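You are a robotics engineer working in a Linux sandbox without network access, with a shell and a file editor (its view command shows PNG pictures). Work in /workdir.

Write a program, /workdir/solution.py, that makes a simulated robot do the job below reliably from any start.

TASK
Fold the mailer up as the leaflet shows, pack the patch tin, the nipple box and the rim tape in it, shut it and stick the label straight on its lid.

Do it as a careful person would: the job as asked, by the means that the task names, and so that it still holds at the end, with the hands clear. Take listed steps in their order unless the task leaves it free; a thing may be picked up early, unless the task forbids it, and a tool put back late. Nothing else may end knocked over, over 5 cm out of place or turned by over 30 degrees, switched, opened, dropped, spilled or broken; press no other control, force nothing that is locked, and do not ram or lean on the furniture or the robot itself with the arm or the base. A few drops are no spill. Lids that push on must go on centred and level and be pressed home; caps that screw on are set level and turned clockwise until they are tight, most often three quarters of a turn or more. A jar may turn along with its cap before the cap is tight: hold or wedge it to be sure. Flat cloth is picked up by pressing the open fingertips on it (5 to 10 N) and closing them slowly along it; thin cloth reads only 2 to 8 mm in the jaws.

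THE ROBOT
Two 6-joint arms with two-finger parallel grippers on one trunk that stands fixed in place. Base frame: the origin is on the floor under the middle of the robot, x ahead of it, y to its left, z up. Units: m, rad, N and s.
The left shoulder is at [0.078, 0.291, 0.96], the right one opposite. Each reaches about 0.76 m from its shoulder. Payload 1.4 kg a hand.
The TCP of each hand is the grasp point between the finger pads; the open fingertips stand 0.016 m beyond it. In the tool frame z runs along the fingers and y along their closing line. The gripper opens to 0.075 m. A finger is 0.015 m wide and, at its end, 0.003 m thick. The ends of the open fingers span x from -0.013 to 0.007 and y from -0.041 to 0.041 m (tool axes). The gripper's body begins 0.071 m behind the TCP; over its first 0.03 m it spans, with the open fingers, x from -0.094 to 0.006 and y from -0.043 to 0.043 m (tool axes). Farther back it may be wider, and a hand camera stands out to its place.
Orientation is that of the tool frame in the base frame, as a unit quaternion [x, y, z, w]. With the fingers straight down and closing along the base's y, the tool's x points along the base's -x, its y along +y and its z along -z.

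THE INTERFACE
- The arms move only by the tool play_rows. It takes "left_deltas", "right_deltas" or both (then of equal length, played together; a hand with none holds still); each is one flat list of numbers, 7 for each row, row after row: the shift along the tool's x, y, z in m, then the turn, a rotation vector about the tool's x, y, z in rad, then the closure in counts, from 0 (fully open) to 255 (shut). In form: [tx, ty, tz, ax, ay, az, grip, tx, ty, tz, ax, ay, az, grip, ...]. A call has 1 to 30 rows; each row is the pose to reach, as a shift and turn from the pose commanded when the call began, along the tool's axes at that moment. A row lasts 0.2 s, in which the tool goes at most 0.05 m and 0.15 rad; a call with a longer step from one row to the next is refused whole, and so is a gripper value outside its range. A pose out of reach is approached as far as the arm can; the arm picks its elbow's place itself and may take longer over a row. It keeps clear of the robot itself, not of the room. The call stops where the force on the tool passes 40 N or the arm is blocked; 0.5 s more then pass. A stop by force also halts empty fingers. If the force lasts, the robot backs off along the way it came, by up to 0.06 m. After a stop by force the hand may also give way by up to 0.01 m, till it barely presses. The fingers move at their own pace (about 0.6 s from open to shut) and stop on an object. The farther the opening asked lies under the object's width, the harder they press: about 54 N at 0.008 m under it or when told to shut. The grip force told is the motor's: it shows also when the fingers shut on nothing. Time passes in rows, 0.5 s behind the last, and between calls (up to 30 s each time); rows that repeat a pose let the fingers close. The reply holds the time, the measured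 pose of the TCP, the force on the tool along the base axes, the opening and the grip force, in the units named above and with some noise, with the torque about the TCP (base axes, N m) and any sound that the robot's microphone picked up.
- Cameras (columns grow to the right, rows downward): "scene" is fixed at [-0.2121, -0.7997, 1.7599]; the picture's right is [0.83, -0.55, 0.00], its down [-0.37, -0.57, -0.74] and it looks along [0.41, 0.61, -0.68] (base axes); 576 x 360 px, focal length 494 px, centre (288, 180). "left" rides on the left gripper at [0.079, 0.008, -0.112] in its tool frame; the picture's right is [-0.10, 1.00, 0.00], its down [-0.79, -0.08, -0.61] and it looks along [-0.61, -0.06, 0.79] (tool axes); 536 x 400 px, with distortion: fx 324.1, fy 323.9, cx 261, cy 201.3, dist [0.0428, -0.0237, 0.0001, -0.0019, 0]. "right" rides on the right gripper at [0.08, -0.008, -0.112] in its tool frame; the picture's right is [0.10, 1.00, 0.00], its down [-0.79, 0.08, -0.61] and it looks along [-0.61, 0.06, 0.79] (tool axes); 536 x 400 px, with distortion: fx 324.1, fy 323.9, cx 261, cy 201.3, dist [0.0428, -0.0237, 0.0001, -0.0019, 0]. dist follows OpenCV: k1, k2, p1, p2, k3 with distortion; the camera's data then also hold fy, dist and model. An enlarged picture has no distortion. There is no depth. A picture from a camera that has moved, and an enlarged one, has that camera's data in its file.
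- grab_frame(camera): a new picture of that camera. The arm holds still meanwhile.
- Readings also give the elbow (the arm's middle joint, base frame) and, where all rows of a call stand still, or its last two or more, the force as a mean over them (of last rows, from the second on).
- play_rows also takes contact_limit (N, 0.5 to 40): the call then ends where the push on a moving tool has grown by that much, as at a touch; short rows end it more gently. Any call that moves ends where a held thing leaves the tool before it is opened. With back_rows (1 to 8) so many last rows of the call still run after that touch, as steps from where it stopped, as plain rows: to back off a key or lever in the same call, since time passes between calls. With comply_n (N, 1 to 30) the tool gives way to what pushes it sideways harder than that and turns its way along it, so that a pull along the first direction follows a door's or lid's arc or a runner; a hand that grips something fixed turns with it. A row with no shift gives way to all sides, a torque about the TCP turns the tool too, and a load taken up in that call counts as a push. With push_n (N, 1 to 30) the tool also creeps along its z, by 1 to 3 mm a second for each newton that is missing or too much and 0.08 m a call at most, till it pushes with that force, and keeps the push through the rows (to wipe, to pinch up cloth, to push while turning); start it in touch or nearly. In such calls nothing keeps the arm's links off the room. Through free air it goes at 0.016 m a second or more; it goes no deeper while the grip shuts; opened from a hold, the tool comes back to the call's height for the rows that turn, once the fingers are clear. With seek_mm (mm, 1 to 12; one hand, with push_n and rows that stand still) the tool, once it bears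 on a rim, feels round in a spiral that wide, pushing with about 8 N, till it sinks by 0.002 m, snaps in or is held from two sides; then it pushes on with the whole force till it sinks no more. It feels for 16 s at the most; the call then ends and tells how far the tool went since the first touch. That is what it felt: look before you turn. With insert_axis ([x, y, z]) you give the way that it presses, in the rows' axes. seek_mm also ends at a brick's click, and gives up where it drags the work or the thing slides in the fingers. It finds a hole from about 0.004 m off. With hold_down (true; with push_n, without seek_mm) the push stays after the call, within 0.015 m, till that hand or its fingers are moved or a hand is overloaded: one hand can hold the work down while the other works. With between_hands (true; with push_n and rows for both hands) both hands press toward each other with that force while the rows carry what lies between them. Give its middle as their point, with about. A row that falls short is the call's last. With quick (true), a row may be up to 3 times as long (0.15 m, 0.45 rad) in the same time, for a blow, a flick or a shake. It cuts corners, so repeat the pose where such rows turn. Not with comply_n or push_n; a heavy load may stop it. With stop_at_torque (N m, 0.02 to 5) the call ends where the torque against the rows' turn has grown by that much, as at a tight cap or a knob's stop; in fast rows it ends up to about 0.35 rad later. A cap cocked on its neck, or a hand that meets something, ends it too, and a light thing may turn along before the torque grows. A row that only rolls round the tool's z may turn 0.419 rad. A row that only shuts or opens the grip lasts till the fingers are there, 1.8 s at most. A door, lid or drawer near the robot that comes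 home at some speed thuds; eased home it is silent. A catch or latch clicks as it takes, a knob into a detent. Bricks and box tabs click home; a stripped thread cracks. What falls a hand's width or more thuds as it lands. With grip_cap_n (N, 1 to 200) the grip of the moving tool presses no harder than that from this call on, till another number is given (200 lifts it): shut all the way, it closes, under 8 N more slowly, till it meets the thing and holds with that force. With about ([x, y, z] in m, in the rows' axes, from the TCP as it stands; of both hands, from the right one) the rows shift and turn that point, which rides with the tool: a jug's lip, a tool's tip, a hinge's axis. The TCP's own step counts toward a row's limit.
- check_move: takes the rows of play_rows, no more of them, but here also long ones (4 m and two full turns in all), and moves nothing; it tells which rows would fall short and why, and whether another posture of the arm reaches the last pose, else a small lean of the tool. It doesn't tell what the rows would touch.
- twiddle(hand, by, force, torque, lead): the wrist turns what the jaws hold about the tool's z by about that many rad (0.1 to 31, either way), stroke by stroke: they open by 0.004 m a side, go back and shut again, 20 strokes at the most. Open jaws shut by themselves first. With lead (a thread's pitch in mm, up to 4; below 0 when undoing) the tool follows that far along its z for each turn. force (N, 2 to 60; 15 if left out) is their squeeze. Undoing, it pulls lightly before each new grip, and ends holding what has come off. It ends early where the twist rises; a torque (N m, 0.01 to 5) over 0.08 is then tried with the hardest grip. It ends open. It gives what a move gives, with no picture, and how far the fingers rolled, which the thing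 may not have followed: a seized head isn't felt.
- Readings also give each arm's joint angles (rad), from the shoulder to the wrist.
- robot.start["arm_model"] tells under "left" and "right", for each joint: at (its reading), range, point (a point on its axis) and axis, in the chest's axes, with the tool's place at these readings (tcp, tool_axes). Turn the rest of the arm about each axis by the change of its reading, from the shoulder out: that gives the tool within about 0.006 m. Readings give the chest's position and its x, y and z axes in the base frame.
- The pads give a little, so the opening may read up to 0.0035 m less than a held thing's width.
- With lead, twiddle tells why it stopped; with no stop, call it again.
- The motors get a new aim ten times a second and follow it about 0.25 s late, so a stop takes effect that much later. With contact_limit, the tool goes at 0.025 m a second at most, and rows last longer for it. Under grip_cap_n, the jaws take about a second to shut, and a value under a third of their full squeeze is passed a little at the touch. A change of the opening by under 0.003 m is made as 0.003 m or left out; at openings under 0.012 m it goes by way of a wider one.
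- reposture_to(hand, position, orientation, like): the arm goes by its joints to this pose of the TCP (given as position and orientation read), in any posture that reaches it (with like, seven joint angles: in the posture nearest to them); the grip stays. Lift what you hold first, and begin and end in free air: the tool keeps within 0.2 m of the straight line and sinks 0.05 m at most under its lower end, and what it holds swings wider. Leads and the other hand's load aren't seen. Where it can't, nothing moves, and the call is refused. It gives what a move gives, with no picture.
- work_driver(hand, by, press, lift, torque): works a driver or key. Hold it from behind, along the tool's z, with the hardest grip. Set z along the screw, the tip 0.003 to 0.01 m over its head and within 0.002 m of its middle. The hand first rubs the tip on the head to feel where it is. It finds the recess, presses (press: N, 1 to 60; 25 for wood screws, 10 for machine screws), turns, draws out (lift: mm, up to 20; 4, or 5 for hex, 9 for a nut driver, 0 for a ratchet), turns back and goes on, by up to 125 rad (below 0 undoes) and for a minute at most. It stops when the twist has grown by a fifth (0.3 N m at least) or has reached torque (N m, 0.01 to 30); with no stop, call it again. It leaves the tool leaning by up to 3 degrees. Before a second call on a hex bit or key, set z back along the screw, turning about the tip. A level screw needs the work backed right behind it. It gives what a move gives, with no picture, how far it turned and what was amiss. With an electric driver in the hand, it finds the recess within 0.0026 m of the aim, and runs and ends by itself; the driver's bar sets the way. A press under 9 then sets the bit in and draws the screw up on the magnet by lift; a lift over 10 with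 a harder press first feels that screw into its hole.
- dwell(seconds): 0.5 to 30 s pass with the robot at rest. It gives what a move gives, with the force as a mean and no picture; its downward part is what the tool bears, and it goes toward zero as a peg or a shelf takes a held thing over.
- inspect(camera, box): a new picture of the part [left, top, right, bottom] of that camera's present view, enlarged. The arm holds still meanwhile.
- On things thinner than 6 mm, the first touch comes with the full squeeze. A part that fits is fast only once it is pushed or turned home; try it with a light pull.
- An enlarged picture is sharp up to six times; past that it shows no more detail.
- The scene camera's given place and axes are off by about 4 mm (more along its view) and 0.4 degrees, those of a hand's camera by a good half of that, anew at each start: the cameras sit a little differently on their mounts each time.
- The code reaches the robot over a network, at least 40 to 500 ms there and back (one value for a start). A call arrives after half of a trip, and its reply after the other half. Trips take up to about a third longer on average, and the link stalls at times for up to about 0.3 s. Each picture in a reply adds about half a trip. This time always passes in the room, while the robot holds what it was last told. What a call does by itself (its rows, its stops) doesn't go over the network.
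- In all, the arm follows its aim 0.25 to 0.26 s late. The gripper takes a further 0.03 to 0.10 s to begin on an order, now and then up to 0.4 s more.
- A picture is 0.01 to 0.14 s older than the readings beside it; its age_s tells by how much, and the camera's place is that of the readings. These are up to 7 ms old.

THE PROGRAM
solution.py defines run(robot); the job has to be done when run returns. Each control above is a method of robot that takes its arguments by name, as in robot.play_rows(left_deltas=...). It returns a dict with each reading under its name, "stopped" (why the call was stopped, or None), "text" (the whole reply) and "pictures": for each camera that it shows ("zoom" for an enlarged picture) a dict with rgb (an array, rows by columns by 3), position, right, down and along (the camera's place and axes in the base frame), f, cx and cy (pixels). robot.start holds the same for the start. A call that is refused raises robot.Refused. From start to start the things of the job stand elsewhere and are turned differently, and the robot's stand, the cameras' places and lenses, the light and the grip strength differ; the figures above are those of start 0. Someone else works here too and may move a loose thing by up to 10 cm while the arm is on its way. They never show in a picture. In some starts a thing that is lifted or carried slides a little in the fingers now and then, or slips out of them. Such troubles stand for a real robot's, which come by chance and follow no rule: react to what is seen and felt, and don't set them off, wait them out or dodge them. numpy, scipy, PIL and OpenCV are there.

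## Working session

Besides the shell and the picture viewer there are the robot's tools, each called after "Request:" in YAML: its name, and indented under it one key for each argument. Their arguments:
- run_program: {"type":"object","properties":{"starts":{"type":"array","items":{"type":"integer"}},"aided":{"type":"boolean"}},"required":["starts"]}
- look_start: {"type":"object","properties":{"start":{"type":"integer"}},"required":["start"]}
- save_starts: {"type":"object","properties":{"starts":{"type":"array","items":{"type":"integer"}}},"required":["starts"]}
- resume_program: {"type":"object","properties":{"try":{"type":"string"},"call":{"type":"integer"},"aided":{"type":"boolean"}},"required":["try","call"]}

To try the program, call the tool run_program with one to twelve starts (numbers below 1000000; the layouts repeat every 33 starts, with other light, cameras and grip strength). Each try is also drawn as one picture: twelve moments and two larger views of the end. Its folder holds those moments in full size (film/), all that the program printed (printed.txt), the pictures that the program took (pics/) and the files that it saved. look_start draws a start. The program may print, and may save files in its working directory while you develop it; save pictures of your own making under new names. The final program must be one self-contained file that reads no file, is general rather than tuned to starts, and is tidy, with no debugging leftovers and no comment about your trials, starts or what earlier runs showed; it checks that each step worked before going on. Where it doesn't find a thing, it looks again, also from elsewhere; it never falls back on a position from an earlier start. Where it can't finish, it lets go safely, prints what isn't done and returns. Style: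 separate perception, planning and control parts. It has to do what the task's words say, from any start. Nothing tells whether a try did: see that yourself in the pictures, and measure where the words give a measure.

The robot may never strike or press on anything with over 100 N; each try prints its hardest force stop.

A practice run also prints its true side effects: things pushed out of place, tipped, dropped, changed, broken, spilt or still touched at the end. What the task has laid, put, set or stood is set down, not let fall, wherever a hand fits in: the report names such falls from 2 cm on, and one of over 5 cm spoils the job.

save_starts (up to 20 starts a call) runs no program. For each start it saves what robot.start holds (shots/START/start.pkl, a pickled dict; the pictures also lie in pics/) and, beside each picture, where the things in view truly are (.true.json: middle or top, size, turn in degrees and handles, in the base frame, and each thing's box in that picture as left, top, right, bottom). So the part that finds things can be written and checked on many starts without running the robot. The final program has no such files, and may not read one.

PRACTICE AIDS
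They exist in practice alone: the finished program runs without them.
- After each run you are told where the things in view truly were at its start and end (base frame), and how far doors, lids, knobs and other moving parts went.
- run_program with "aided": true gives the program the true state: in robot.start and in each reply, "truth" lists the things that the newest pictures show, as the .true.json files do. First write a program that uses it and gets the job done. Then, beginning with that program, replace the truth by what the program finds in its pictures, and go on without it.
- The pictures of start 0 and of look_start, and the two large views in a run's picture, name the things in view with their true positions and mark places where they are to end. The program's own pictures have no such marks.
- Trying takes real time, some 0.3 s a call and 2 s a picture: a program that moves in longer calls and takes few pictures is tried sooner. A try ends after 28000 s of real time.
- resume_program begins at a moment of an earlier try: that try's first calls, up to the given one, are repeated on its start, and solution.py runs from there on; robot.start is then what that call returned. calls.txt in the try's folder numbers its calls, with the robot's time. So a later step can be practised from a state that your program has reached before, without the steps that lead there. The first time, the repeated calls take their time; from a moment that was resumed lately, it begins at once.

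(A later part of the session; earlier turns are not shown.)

View /workdir/v/a.png

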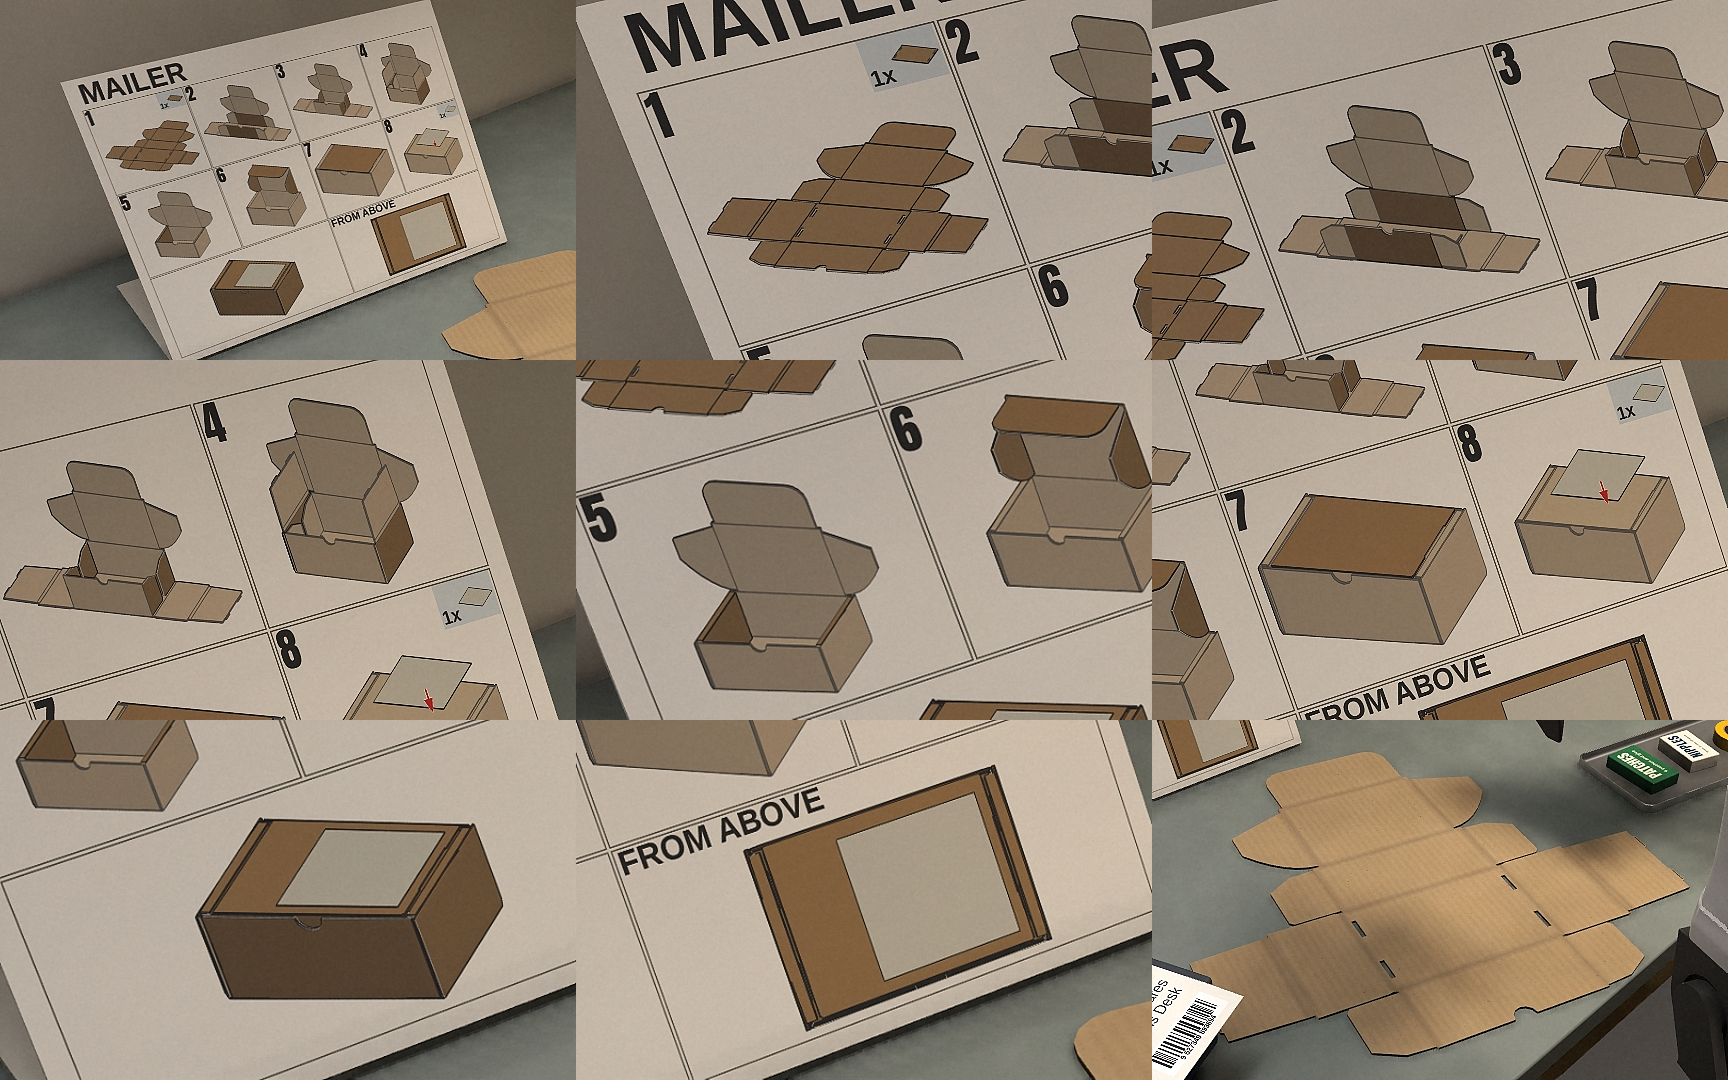

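```bash
cd /workdir; cat > geo.py <<'EOF'
import json, numpy as np, collections
acc=collections.defaultdict(list)
for i in range(33):
    D={}
    for c in ['scene','left','right']:
        d=json.load(open(f'shots/{i}/pics/000_{c}.true.json'))
        for t in (d if isinstance(d,list) else d.get('things',d)): D[t['name']]=t
    m=D['mailer']; c=np.array(m['centre']); a=np.radians(m['yaw'])
    R=np.array([[np.cos(a),-np.sin(a),0],[np.sin(a),np.cos(a),0],[0,0,1]])
    print(i,m['centre'],m['yaw']+90, 'label',D.get('label',{}).get('centre'),D.get('label',{}).get('yaw'),'tin',D.get('patch tin',{}).get('centre'),D.get('patch tin',{}).get('yaw'),'tape',D.get('rim tape',{}).get('centre'))
    for n,t in D.items():
        if n.startswith('mailer '):
            for k in ['centre','pivot','top']:
                if k in t: acc[n,k].append(R.T@(np.array(t[k])-c))
            if 'handles' in t: acc[n,'handle'].append(R.T@(np.array(t['handles'][0])-c))
            if 'shut_open' in t: acc[n,'so'].append(np.array(t['shut_open']+[0])/1000)
        else: acc[n,'size'].append(np.array((t.get('size',[0,0,0])+[0])[:3]))
for k in sorted(acc):
    v=np.array(acc[k]); 
    if k[1]=='so' and abs(v.mean(0)[0]-0.09)<1e-6: continue
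    print(k,len(v),np.round(v.mean(0)*1000,1),np.round(v.std(0)*1000,1))
EOF
python3 geo.py
```

```text
0 [0.38, 0.17, 0.731] 24.0 label [0.353, 0.492, 0.805] -124.0 tin [0.483, -0.129, 0.742] -5.0 tape [0.458, -0.272, 0.742]
1 [0.398, 0.161, 0.731] -19.0 label [0.426, 0.468, 0.805] -68.0 tin [0.415, -0.182, 0.742] -10.0 tape [0.377, -0.323, 0.742]
2 [0.41, -0.025, 0.731] 1.0 label [0.496, 0.321, 0.805] -100.0 tin [0.672, -0.395, 0.742] -129.0 tape [0.567, -0.293, 0.742]
3 [0.408, 0.012, 0.731] -1.0 label [0.422, 0.416, 0.805] -115.0 tin [0.557, -0.332, 0.742] 161.0 tape [0.616, -0.198, 0.742]
4 [0.334, 0.095, 0.731] -32.0 label [0.264, 0.411, 0.805] -86.0 tin [0.413, -0.346, 0.742] -125.0 tape [0.3, -0.253, 0.742]
5 [0.364, -0.01, 0.731] 29.0 label [0.356, 0.347, 0.805] -70.0 tin [0.267, -0.363, 0.742] 104.0 tape [0.411, -0.341, 0.742]
6 [0.436, -0.002, 0.731] 33.0 label [0.45, 0.326, 0.805] -84.0 tin [0.351, -0.472, 0.742] 160.0 tape [0.412, -0.339, 0.742]
7 [0.441, 0.087, 0.731] 16.0 label [0.454, 0.435, 0.805] -113.0 tin [0.497, -0.241, 0.742] 110.0 tape [0.638, -0.203, 0.742]
8 [0.453, 0.05, 0.731] 31.0 label [0.488, 0.43, 0.805] -74.0 tin [0.491, -0.254, 0.742] 45.0 tape [0.586, -0.365, 0.742]
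9 [0.399, -0.019, 0.731] -32.0 label [0.35, 0.358, 0.805] -94.0 tin [0.48, -0.469, 0.742] 161.0 tape [0.539, -0.335, 0.742]
10 [0.32, 0.044, 0.731] -9.0 label [0.299, 0.397, 0.805] -107.0 tin [0.244, -0.429, 0.742] 174.0 tape [0.271, -0.285, 0.742]
11 [0.316, -0.03, 0.731] -2.0 label [0.319, 0.328, 0.805] -96.0 tin [0.542, -0.379, 0.742] -169.0 tape [0.527, -0.234, 0.742]
12 [0.303, 0.088, 0.731] -15.0 label [0.338, 0.422, 0.805] -84.0 tin [0.519, -0.379, 0.742] -160.0 tape [0.48, -0.238, 0.742]
13 [0.44, -0.063, 0.731] 10.0 label [0.468, 0.361, 0.805] -82.0 tin [0.426, -0.381, 0.742] 93.0 tape [0.572, -0.384, 0.742]
14 [0.334, -0.088, 0.731] -11.0 label [0.338, 0.331, 0.805] -65.0 tin [0.397, -0.331, 0.742] 89.0 tape [0.543, -0.346, 0.742]
15 [0.409, -0.049, 0.731] -25.0 label [0.332, 0.328, 0.805] -93.0 tin [0.408, -0.476, 0.742] -153.0 tape [0.354, -0.34, 0.742]
16 [0.408, 0.157, 0.731] 32.0 label [0.399, 0.486, 0.805] -83.0 tin [0.48, -0.324, 0.742] 164.0 tape [0.532, -0.188, 0.742]
17 [0.378, -0.043, 0.731] -22.0 label [0.306, 0.325, 0.805] -102.0 tin [0.466, -0.346, 0.742] 16.0 tape [0.494, -0.489, 0.742]
18 [0.355, 0.074, 0.731] -9.0 label None None tin [0.404, -0.275, 0.742] 106.0 tape [0.547, -0.248, 0.742]
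19 [0.368, 0.013, 0.731] -39.0 label [0.381, 0.423, 0.805] -116.0 tin [0.633, -0.324, 0.742] -82.0 tape [0.488, -0.333, 0.742]
20 [0.395, -0.106, 0.731] 17.0 label [0.462, 0.282, 0.805] -66.0 tin [0.587, -0.389, 0.742] -53.0 tape [0.464, -0.467, 0.742]
21 [0.386, 0.099, 0.731] -22.0 label [0.405, 0.458, 0.805] -108.0 tin [0.573, -0.352, 0.742] -120.0 tape [0.454, -0.268, 0.742]
22 [0.444, -0.044, 0.731] 20.0 label [0.405, 0.267, 0.805] -53.0 tin [0.609, -0.508, 0.742] -132.0 tape [0.508, -0.402, 0.742]
23 [0.489, -0.052, 0.731] -46.0 label [0.48, 0.232, 0.805] -82.0 tin [0.436, -0.384, 0.742] 79.0 tape [0.576, -0.425, 0.742]
24 [0.406, 0.15, 0.731] -33.0 label [0.318, 0.492, 0.805] -83.0 tin [0.34, -0.32, 0.742] 153.0 tape [0.416, -0.195, 0.742]
25 [0.357, 0.096, 0.731] -23.0 label [0.38, 0.431, 0.805] -58.0 tin [0.375, -0.299, 0.742] 115.0 tape [0.512, -0.249, 0.742]
26 [0.371, 0.04, 0.731] 44.0 label [0.263, 0.422, 0.805] -91.0 tin [0.384, -0.246, 0.742] 66.0 tape [0.512, -0.317, 0.742]
27 [0.362, 0.009, 0.731] -19.0 label [0.369, 0.35, 0.805] -108.0 tin [0.547, -0.323, 0.742] -71.0 tape [0.405, -0.359, 0.742]
28 [0.341, 0.143, 0.731] -7.0 label [0.389, 0.501, 0.805] -103.0 tin [0.415, -0.249, 0.742] -100.0 tape [0.273, -0.212, 0.742]
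29 [0.43, 0.064, 0.731] 40.0 label [0.359, 0.428, 0.805] -75.0 tin [0.547, -0.259, 0.742] -87.0 tape [0.401, -0.255, 0.742]
30 [0.419, 0.153, 0.731] 24.0 label [0.443, 0.477, 0.805] -109.0 tin [0.67, -0.19, 0.742] -48.0 tape [0.555, -0.279, 0.742]
31 [0.331, 0.108, 0.731] 51.0 label [0.332, 0.449, 0.805] -94.0 tin [0.353, -0.318, 0.742] 140.0 tape [0.456, -0.214, 0.742]
32 [0.486, -0.057, 0.731] -49.0 label [0.431, 0.327, 0.805] -127.0 tin [0.498, -0.442, 0.742] 97.0 tape [0.644, -0.436, 0.742]
('blue nipple driver', 'size') 12 [ 24.  22. 108.] [0. 0. 0.]
('driver holder', 'size') 8 [70. 70. 46.] [0. 0. 0.]
('front wheel', 'size') 4 [361. 361. 116.] [0. 0. 0.]
('label', 'size') 32 [100.  92.   0.] [0. 0. 0.]
('label feeder', 'size') 9 [120. 118.  75.] [0. 0. 0.]
('mailer', 'size') 33 [176. 113.   3.] [0. 0. 0.]
('mailer back wall', 'centre') 14 [ 0. 93.  0.] [0.6 0.3 0. ]
('mailer back wall', 'pivot') 14 [-0.1 56.3  0. ] [0.4 0.4 0. ]
('mailer front wall', 'centre') 21 [ -0.  -92.8   0. ] [0.7 0.4 0. ]
('mailer front wall', 'pivot') 21 [ -0.2 -56.8   0. ] [0.4 0.3 0. ]
('mailer inside', 'top') 33 [-0.1  3.9  2. ] [0.4 0.4 0. ]
('mailer left back ear', 'centre') 13 [-110.2   91.8    0. ] [0.4 0.6 0. ]
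('mailer left back ear', 'handle') 13 [-129.3   88.     0. ] [0.4 0.7 0. ]
('mailer left back ear', 'pivot') 13 [-84.6  93.8   0. ] [0.5 0.4 0. ]
('mailer left front ear', 'centre') 21 [-110.2  -91.6    0. ] [0.7 0.7 0. ]
('mailer left front ear', 'handle') 21 [-129.6  -87.8    0. ] [0.8 0.8 0. ]
('mailer left front ear', 'pivot') 21 [-85.  -93.7   0. ] [0.7 0.6 0. ]
('mailer left inner wall', 'centre') 14 [-2.043e+02  2.000e-01  0.000e+00] [0.3 1.2 0. ]
('mailer left inner wall', 'handle') 14 [-2.326e+02  2.000e-01  0.000e+00] [0.4 1.4 0. ]
('mailer left inner wall', 'pivot') 14 [-1.681e+02  1.000e-01  0.000e+00] [0.3 0.9 0. ]
('mailer left lid wing', 'centre') 4 [-103.9  184.     0. ] [1.  0.7 0. ]
('mailer left lid wing', 'handle') 4 [-132.9  194.4    0. ] [0.9 0.9 0. ]
('mailer left lid wing', 'pivot') 4 [-77. 183.   0.] [0.9 0.5 0. ]
('mailer left outer wall', 'centre') 21 [-125.2   -0.     0. ] [0.4 0.7 0. ]
('mailer left outer wall', 'pivot') 21 [-88.4  -0.1   0. ] [0.3 0.6 0. ]
('mailer left wall top', 'centre') 18 [-164.8   -0.     0. ] [0.4 1.1 0. ]
('mailer left wall top', 'pivot') 18 [-1.612e+02  1.000e-01  0.000e+00] [0.4 1.  0. ]
('mailer lid', 'centre') 2 [ -0.7 184.3   0. ] [0.3 0.2 0. ]
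('mailer lid', 'pivot') 2 [-1.000e-01  1.292e+02  0.000e+00] [0.6 0.1 0. ]
('mailer right back ear', 'centre') 14 [110.1  91.6   0. ] [0.4 0.7 0. ]
('mailer right back ear', 'handle') 14 [129.5  87.7   0. ] [0.5 0.6 0. ]
('mailer right back ear', 'pivot') 14 [85.  93.7  0. ] [0.6 0.6 0. ]
('mailer right front ear', 'centre') 22 [110.  -91.9   0. ] [0.7 0.6 0. ]
('mailer right front ear', 'handle') 22 [129.2 -88.1   0. ] [0.5 0.6 0. ]
('mailer right front ear', 'pivot') 22 [ 84.8 -93.9   0. ] [0.7 0.6 0. ]
('mailer right inner wall', 'centre') 16 [2.04e+02 1.00e-01 0.00e+00] [0.4 0.8 0. ]
('mailer right inner wall', 'handle') 16 [232.3  -0.    0. ] [0.3 1.2 0. ]
('mailer right inner wall', 'pivot') 16 [1.679e+02 1.000e-01 0.000e+00] [0.4 0.8 0. ]
('mailer right lid wing', 'centre') 5 [103.6 183.8   0. ] [0.8 0.5 0. ]
('mailer right lid wing', 'handle') 5 [132.5 194.3   0. ] [0.8 0.3 0. ]
('mailer right lid wing', 'pivot') 5 [ 76.4 182.7   0. ] [0.8 0.5 0. ]
('mailer right outer wall', 'centre') 25 [124.9  -0.2   0. ] [0.3 0.6 0. ]
('mailer right outer wall', 'pivot') 25 [88.2 -0.2  0. ] [0.3 0.5 0. ]
('mailer right wall top', 'centre') 18 [164.7  -0.2   0. ] [0.4 0.8 0. ]
('mailer right wall top', 'pivot') 18 [ 1.613e+02 -1.000e-01  0.000e+00] [0.5 1.  0. ]
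('nipple box', 'size') 33 [58. 40. 17.] [0. 0. 0.]
('patch tin', 'size') 33 [70. 42. 16.] [0. 0. 0.]
('plug rack', 'size') 12 [150.  72.  22.] [0. 0. 0.]
('rim plug', 'size') 6 [10. 10.  8.] [0. 0. 0.]
('rim tape', 'size') 33 [52. 52. 16.] [0. 0. 0.]
('spares tray', 'size') 16 [120. 240.  12.] [0. 0. 0.]
```

```bash
cd /workdir; cat > solution.py <<'EOF'
def run(robot):
    for y in (125, 180, 235):
        for x in (195, 280, 365):
            robot.inspect(camera="scene", box=[x, y, x+96, y+60])
    robot.inspect(camera="scene", box=[110, 210, 250, 330])
    r = robot.inspect(camera="left", box=[0, 0, 536, 400])
    print(r)
    r = robot.inspect(camera="left", box=[130, 100, 400, 300])
    r = robot.grab_frame(camera="left")
    print(r.keys(), r["text"])
    r = robot.play_rows(left_deltas=[0,0,0,0,0,0,255]*3)
    print(r.keys(), r["text"])
    r = robot.grab_frame(camera="left")
    r = robot.check_move(left_deltas=[-0.5,0,0,0,0,0,255])
    print(r)
    r = robot.dwell(seconds=1)
    print(r.keys(), r["text"])
EOF
```

```text
(no output)
```

Request:
run_program:
  starts: [1]

```text
start 1: the program ran to its end; ended at 5 s after 17 calls; force stops 0; side effects: none; picture: runs/004_start1/film.png
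truly, at the start (base frame, m): mailer middle [0.398, 0.161, 0.731], turned -109.0 degrees; patch tin middle [0.415, -0.182, 0.742], turned -10.0 degrees; mailer inside top [0.402, 0.16, 0.733], turned -109.0 degrees; nipple box middle [0.399, -0.252, 0.742], turned -19.0 degrees; rim tape middle [0.377, -0.323, 0.742], turned -14.0 degrees; label middle [0.426, 0.468, 0.805], turned -68.0 degrees; mailer right inner wall middle [0.331, -0.031, 0.731], turned to 0.0 degrees (shut 90.0, open 0.0); mailer right wall top middle [0.344, 0.006, 0.731], turned to 0.0 degrees (shut 90.0, open 0.0); mailer right outer wall middle [0.357, 0.043, 0.731], turned to -0.0 degrees (shut 90.0, open 0.0); spares tray middle [0.397, -0.254, 0.736], turned -14.0 degrees; mailer right back ear middle [0.448, 0.027, 0.731], turned to 0.0 degrees (shut 90.0, open 0.0); mailer front wall middle [0.31, 0.192, 0.731], turned to 0.0 degrees (shut 90.0, open 0.0); mailer right front ear middle [0.275, 0.088, 0.731], turned to -0.0 degrees (shut 90.0, open 0.0); mailer left front ear middle [0.348, 0.296, 0.731], turned to -0.0 degrees (shut 90.0, open 0.0); mailer right lid wing middle [0.537, 0.003, 0.731], turned to 0.0 degrees (shut 90.0, open 0.0); mailer left outer wall middle [0.439, 0.28, 0.731], turned to -0.0 degrees (shut 90.0, open 0.0)
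truly, at the end (base frame, m): mailer middle [0.398, 0.161, 0.731], turned -109.0 degrees; patch tin middle [0.415, -0.182, 0.742], turned -10.0 degrees; mailer inside top [0.402, 0.16, 0.733], turned -109.0 degrees; nipple box middle [0.399, -0.252, 0.742], turned -19.0 degrees; rim tape middle [0.377, -0.323, 0.742], turned -14.0 degrees; label middle [0.426, 0.468, 0.805], turned -68.0 degrees; mailer right inner wall middle [0.331, -0.031, 0.731], turned to 0.0 degrees (shut 90.0, open 0.0); mailer right wall top middle [0.344, 0.006, 0.731], turned to 0.0 degrees (shut 90.0, open 0.0); mailer right outer wall middle [0.357, 0.043, 0.731], turned to -0.0 degrees (shut 90.0, open 0.0); spares tray middle [0.397, -0.254, 0.736], turned -14.0 degrees; mailer right back ear middle [0.448, 0.027, 0.731], turned to 0.0 degrees (shut 90.0, open 0.0); mailer front wall middle [0.31, 0.192, 0.731], turned to 0.0 degrees (shut 90.0, open 0.0); mailer right front ear middle [0.275, 0.088, 0.731], turned to -0.0 degrees (shut 90.0, open 0.0); mailer left front ear middle [0.348, 0.296, 0.731], turned to -0.0 degrees (shut 90.0, open 0.0); mailer right lid wing middle [0.537, 0.003, 0.731], turned to 0.0 degrees (shut 90.0, open 0.0); mailer left outer wall middle [0.439, 0.28, 0.731], turned to -0.0 degrees (shut 90.0, open 0.0)
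truly, parts that move: mailer right inner wall turns from 90 (shut) to 0 (open) degrees: 0 at the start, 0 to 0 on the way, 0 at the end; mailer right wall top turns from 90 (shut) to 0 (open) degrees: 0 at the start, 0 to 0 on the way, 0 at the end; mailer right outer wall turns from 90 (shut) to 0 (open) degrees: -0 at the start, -0 to -0 on the way, -0 at the end; mailer right back ear turns from 90 (shut) to 0 (open) degrees: 0 at the start, 0 to 0 on the way, 0 at the end; mailer front wall turns from 90 (shut) to 0 (open) degrees: 0 at the start, 0 to 0 on the way, 0 at the end; mailer right front ear turns from 90 (shut) to 0 (open) degrees: -0 at the start, -0 to -0 on the way, -0 at the end; mailer left front ear turns from 90 (shut) to 0 (open) degrees: -0 at the start, -0 to -0 on the way, -0 at the end; mailer right lid wing turns from 90 (shut) to 0 (open) degrees: 0 at the start, 0 to 0 on the way, 0 at the end
t_position: [0.2919, 0.1614, 1.0139]
left_orientation: [0.001, 1.0, -0.002, -0.001]
left_wrist_force: [-0.2, -0.2, -0.4]
left_mean force: [0.23, 0.32, -0.23]
left_wrist_torque: [0.0, 0.02, 0.0]
left_grip_width: 0.0
left_grasp_force: 41.7
left_joint angles: [0.464, 0.148, 0.0, 1.532, 1.463, 1.567, 0.463]
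left_elbow: [0.113, 0.2738, 1.221]
right_position: [0.3195, -0.0996, 0.9465]
right_orientation: [-0.002, 1.0, -0.001, 0.002]
right_wrist_force: [-0.5, -0.4, 0.0]
right_mean force: [-1.14, -0.28, -0.43]
right_wrist_torque: [0.0, 0.01, -0.02]
right_grip_width: 0.0751
right_grasp_force: 0.0
right_joint angles: [0.585, 0.354, 0.0, 1.538, 1.246, 1.574, 0.583]
right_elbow: [0.1531, -0.2383, 1.208]
left joints allow a turn about the tool's z of: [2.618, -1.571]
chest position: [-0.0, 0.0001, 0.9598]
chest axes: [[1.0, 0.0, 0.0], [0.0, 1.0, 0.0], [0.0, 0.0, 1.0]]
{'stopped': None, 'text': 'left hand would fall short: row 1 (row 1: joint 4 at its end (1 is at the shoulder); short by 0.431 m and 0.0 rad; no clear posture reaches the last pose from here)', 'left hand would fall short': 'row 1 (row 1: joint 4 at its end (1 is at the shoulder); short by 0.431 m and 0.0 rad; no clear posture reaches the last pose from here)', 'pictures': {}}
dict_keys(['stopped', 'text', 'time', 'left_position', 'left_orientation', 'left_wrist_force', 'left_mean force', 'left_wrist_torque', 'left_grip_width', 'left_grasp_force', 'left_joint angles', 'left_elbow', 'right_position', 'right_orientation', 'right_wrist_force', 'right_mean force', 'right_wrist_torque', 'right_grip_width', 'right_grasp_force', 'right_joint angles', 'right_elbow', 'chest position', 'chest axes', 'pictures']) time: 4.7
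left_position: [0.2919, 0.1614, 1.0139]
left_orientation: [0.001, 1.0, -0.002, -0.001]
left_wrist_force: [-0.6, 0.1, 0.0]
left_mean force: [-0.19, 0.18, -0.1]
left_wrist_torque: [0.02, -0.01, 0.01]
left_grip_width: 0.0
left_grasp_force: 42.0
left_joint angles: [0.464, 0.148, 0.0, 1.532, 1.463, 1.567, 0.463]
left_elbow: [0.113, 0.2738, 1.221]
right_position: [0.3195, -0.0996, 0.9465]
right_orientation: [-0.002, 1.0, -0.001, 0.002]
right_wrist_force: [-1.2, -0.3, 0.1]
right_mean force: [-0.78, -0.49, -0.14]
right_wrist_torque: [0.03, -0.01, -0.03]
right_grip_width: 0.0751
right_grasp_force: 0.0
right_joint angles: [0.585, 0.354, 0.0, 1.538, 1.246, 1.574, 0.583]
right_elbow: [0.1531, -0.2383, 1.208]
chest position: [-0.0, 0.0001, 0.9598]
chest axes: [[1.0, 0.0, 0.0], [0.0, 1.0, 0.0], [0.0, 0.0, 1.0]]
```

```bash
cd /workdir; cat runs/004_start1/calls.txt | cut -c1-200; grep -n "dict_keys" runs/004_start1/printed.txt | cut -c1-600; cat > tools.py <<'EOF'
import json, numpy as np, cv2, glob
def load(p):
    d=json.load(open(p.replace('.png','.json')))
    d={k:(np.array(v) if isinstance(v,list) else v) for k,v in d.items()}
    d['rgb']=cv2.imread(p)[:,:,::-1].copy()
    return d
def proj(c,P):
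    P=np.asarray(P,float)-c['position']
    z=P@c['along']; x=P@c['right']/z; y=P@c['down']/z
    if 'dist' in c:
        k1,k2,p1,p2,k3=c['dist']; r2=x*x+y*y; s=1+k1*r2+k2*r2*r2+k3*r2**3
        x,y=x*s+2*p1*x*y+p2*(r2+2*x*x), y*s+p1*(r2+2*y*y)+2*p2*x*y
    return np.stack([c['f']*x+c['cx']-0.5,c.get('fy',c['f'])*y+c['cy']-0.5],-1)
def grid(files,out,cols=3,scale=1.0,size=(576,400)):
    ims=[]
    for f in files:
        im=cv2.imread(f) if isinstance(f,str) else f
        t=np.zeros((size[1],size[0],3),np.uint8); s=min(size[0]/im.shape[1],size[1]/im.shape[0])
        if abs(s-1)>0.01: im=cv2.resize(im,None,fx=s,fy=s,interpolation=cv2.INTER_AREA)
        t[:im.shape[0],:im.shape[1]]=im[:size[1],:size[0]]
        if isinstance(f,str): cv2.putText(t,f.split('/')[-1][:-4],(4,14),0,0.5,(0,255,255),1)
        ims.append(t)
    while len(ims)%cols: ims.append(np.zeros_like(ims[0]))
    g=np.vstack([np.hstack(ims[i:i+cols]) for i in range(0,len(ims),cols)])
    if scale!=1: g=cv2.resize(g,None,fx=scale,fy=scale,interpolation=cv2.INTER_AREA)
    cv2.imwrite(out,g)
EOF
cat > rect.py <<'EOF'
from tools import *
fs=sorted(glob.glob('runs/004_start1/pics/*zoom.png'))[:9]
a=np.radians(-109); c=np.array([0.398,0.161,0.733])
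S=3.0
us=np.arange(-270,270,1/S); vs=np.arange(330,-150,-1/S)
U,V=np.meshgrid(us,vs)
P=c+np.stack([U*np.cos(a)-V*np.sin(a),U*np.sin(a)+V*np.cos(a),0*U],-1)/1000
out=np.zeros(U.shape+(3,),np.uint8)
for f in fs:
    cam=load(f); px=proj(cam,P).astype(np.float32)
    ok=(px[...,0]>1)&(px[...,0]<574)&(px[...,1]>1)&(px[...,1]<358)
    w=cv2.remap(cam['rgb'],px[...,0],px[...,1],cv2.INTER_LINEAR); out[ok]=w[ok]
out=out[:,:,::-1].copy()
cv2.imwrite('v/rect.png',out)
for u in range(-250,251,50):
    x=int((u+270)*S); cv2.line(out,(x,0),(x,12),(255,255,0),1); cv2.putText(out,str(u),(x-15,26),0,0.5,(255,255,0),1)
for v in range(-100,301,50):
    y=int((330-v)*S); cv2.line(out,(0,y),(12,y),(255,255,0),1); cv2.putText(out,str(v),(14,y+5),0,0.5,(255,255,0),1)
cv2.imwrite('v/a.png',out)
EOF
python3 rect.py
```

```text
1 0.1 s inspect
2 0.2 s inspect
3 0.3 s inspect
4 0.4 s inspect
5 0.5 s inspect
6 0.6 s inspect
7 0.7 s inspect
8 0.8 s inspect
9 0.9 s inspect
10 1.0 s inspect
11 1.1 s inspect
12 1.2 s inspect
13 1.3 s grab_frame
14 3.0 s play_rows
15 3.0 s grab_frame
16 3.2 s check_move
17 4.7 s dwell
50:dict_keys(['stopped', 'text', 'taken', 'pictures']) taken
51:dict_keys(['stopped', 'text', 'time', 'left_position', 'left_orientation', 'left_wrist_force', 'left_mean force', 'left_wrist_torque', 'left_grip_width', 'left_grasp_force', 'left_joint angles', 'left_elbow', 'right_position', 'right_orientation', 'right_wrist_force', 'right_mean force', 'right_wrist_torque', 'right_grip_width', 'right_grasp_force', 'right_joint angles', 'right_elbow', "left joints allow a turn about the tool's z of", 'chest position', 'chest axes', 'pictures']) time: 3.0
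74:dict_keys(['stopped', 'text', 'time', 'left_position', 'left_orientation', 'left_wrist_force', 'left_mean force', 'left_wrist_torque', 'left_grip_width', 'left_grasp_force', 'left_joint angles', 'left_elbow', 'right_position', 'right_orientation', 'right_wrist_force', 'right_mean force', 'right_wrist_torque', 'right_grip_width', 'right_grasp_force', 'right_joint angles', 'right_elbow', 'chest position', 'chest axes', 'pictures']) time: 4.7
```

View /workdir/v/a.png

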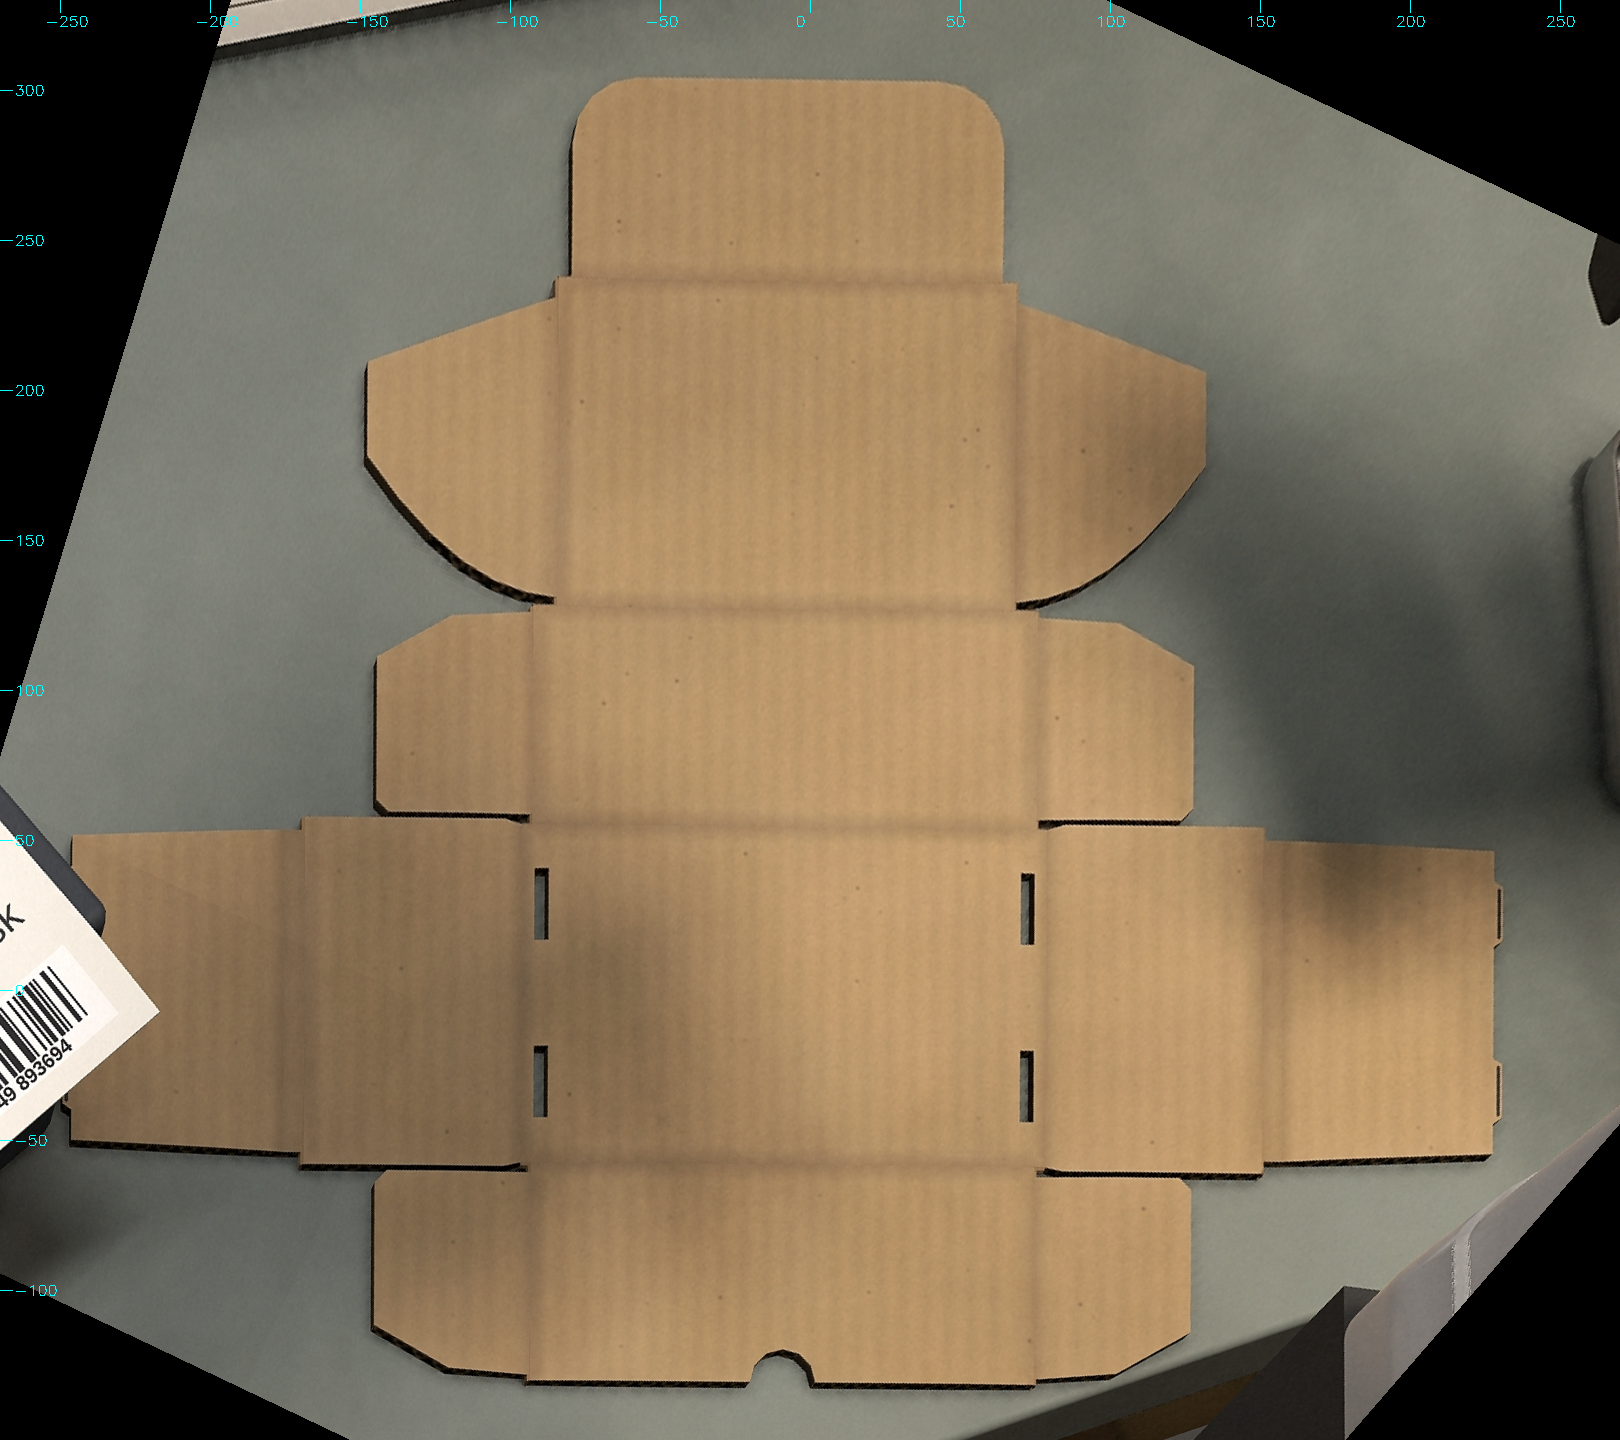

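```bash
cd /workdir
mkdir -p src; cat > src/kin.py <<'EOF'
import time
import numpy as np
import cv2
from scipy.spatial.transform import Rotation


def rot(vec):
    return cv2.Rodrigues(np.asarray(vec, float).reshape(3, 1))[0]


def rotvec(matrix):
    return Rotation.from_matrix(matrix).as_rotvec()


def pose(position=(0, 0, 0), rotation=None):
    out = np.eye(4)
    out[:3, 3] = position
    if rotation is not None:
        out[:3, :3] = rotation
    return out


def inv(T):
    return pose(-T[:3, :3].T @ T[:3, 3], T[:3, :3].T)


def apply(T, points):
    return np.asarray(points, float) @ T[:3, :3].T + T[:3, 3]


def unit(v):
    v = np.asarray(v, float)
    return v / np.linalg.norm(v)


def blend(A, B, s):
    turn = rotvec(A[:3, :3].T @ B[:3, :3])
    return pose(A[:3, 3] + s * (B[:3, 3] - A[:3, 3]), A[:3, :3] @ rot(s * turn))


def gap(A, B):
    return np.linalg.norm(A[:3, 3] - B[:3, 3]), np.linalg.norm(rotvec(A[:3, :3].T @ B[:3, :3]))


JOINTS = [0, 1, 3, 4, 5, 6]


class Chain:
    """Kinematics of one arm in the base frame."""

    def __init__(self, model, chest):
        self.at = np.array(model["at"])[JOINTS]
        self.limits = np.array(model["range"])[JOINTS]
        self.points = apply(chest, np.array(model["point"])[JOINTS])
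        self.axes = np.array([unit(chest[:3, :3] @ a) for a in np.array(model["axis"])[JOINTS]])
        u, _, vt = np.linalg.svd(np.array(model["tool_axes"]).T)
        self.tool = chest @ pose(model["tcp"], u @ vt)

    def frames(self, q):
        T, points, axes = np.eye(4), [], []
        for p, a, d in zip(self.points, self.axes, q - self.at):
            points.append(T[:3, :3] @ p + T[:3, 3])
            axes.append(T[:3, :3] @ a)
            R = rot(a * d)
            T = T @ pose(p - R @ p, R)
        return T @ self.tool, np.array(points), np.array(axes)

    def fk(self, q):
        return self.frames(q)[0]

    def jacobian(self, q):
        T, points, axes = self.frames(q)
        return T, np.vstack([np.cross(axes, T[:3, 3] - points).T, axes.T])

    def ik(self, target, q, steps=40, clip=True):
        weight = np.array([1, 1, 1, 0.2, 0.2, 0.2])
        q = np.array(q, float)
        for _ in range(steps):
            T, J = self.jacobian(q)
            e = weight * np.r_[target[:3, 3] - T[:3, 3], rotvec(target[:3, :3] @ T[:3, :3].T)]
            miss = np.linalg.norm(e)
            if miss < 2e-6:
                break
            J = weight[:, None] * J
            step = np.linalg.solve(J.T @ J + (1e-6 + 0.05 * miss ** 2) * np.eye(6), J.T @ e)
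            q += step * min(1.0, 0.5 / (np.abs(step).max() + 1e-12))
            if clip:
                q = np.clip(q, self.limits[:, 0], self.limits[:, 1])
        return q, miss
EOF
cat > src/e_cal.py <<'EOF'

import pickle
def tool_R(zdir, xhint):
    z=unit(zdir); x=np.array(xhint,float); x=unit(x-z*(x@z)); return np.stack([x,np.cross(z,x),z],1)
def run(robot):
    s=robot.start
    chest=pose(s["chest position"],np.array(s["chest axes"]).T)
    ch={h:Chain(s["arm_model"][h],chest) for h in ("left","right")}
    m=[t for t in s["truth"] if t["name"]=="mailer"][0]
    c=np.array(m["centre"])
    rng=np.random.default_rng(int(abs(c[0])*1000))
    log=[]
    def rp(h,T):
        r=robot.reposture_to(hand=h,position=T[:3,3].tolist(),orientation=Rotation.from_matrix(T[:3,:3]).as_quat().tolist())
        return r
    def go(h,A,B,grip=0):
        d,a=gap(A,B); n=int(max(1,np.ceil(d/0.03),np.ceil(a/0.12)))
        for i0 in range(0,n,30):
            rows=[]; S=blend(A,B,i0/n)
            for i in range(i0,min(n,i0+30)):
                D=inv(S)@blend(A,B,(i+1)/n); rows+=list(D[:3,3])+list(rotvec(D[:3,:3]))+[grip]
            r=robot.play_rows(**{h+"_deltas":[float(x) for x in rows]})
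        return r
    park={"left":pose([0.25,0.42,1.02],tool_R([0,0,-1],[-1,0,0])),"right":pose([0.25,-0.42,1.02],tool_R([0,0,-1],[-1,0,0]))}
    for h in park:
        r=rp(h,park[h]); print(r["text"][:300]); log.append(dict(h=h,cmd=park[h],r=r,kind='rp'))
    for h in park:
        cur=park[h]; q=np.array(r[h+"_joint angles"])[JOINTS]; n=0
        while n<14:
            az=rng.uniform(-1.2,1.2)+(-0.7 if h=="left" else 0.7)
            tilt=rot(np.r_[rng.normal(0,0.35,2),0])
            R=tilt@rot([0,0,az])@tool_R([0,0,-1],[-1,0,0])
            look=R@unit([-0.72,0,0.69])
            if look[2]>-0.55: continue
            tgt=c+np.r_[rng.normal(0,0.03,2),0]
            p=tgt-look*rng.uniform(0.28,0.42)-R@np.array([0.08,0,-0.112])
            T=pose(p,R)
            if p[2]<0.79 or p[0]<0.24 or p[0]>0.5: continue
            ok=True; qq=q
            for sfrac in np.linspace(0.2,1,5):
                qq,miss=ch[h].ik(blend(cur,T,sfrac),qq)
                if miss>1e-4 or np.min(np.minimum(qq-ch[h].limits[:,0],ch[h].limits[:,1]-qq))<0.1: ok=False
            if not ok: continue
            r=go(h,cur,T); cur=T; q=qq; n+=1
            r2=robot.dwell(seconds=1.0)
            pic=robot.grab_frame(camera=h)["pictures"][h]
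            log.append(dict(h=h,cmd=T,r=r,r2=r2,pic=pic,kind='go'))
            if r["stopped"]: print(r["text"])
        go(h,cur,park[h])
    pickle.dump(dict(log=log,start={k:v for k,v in s.items()}),open("cal.pkl","wb"))
EOF
cat src/kin.py src/e_cal.py > solution.py
```

```text
(no output)
```

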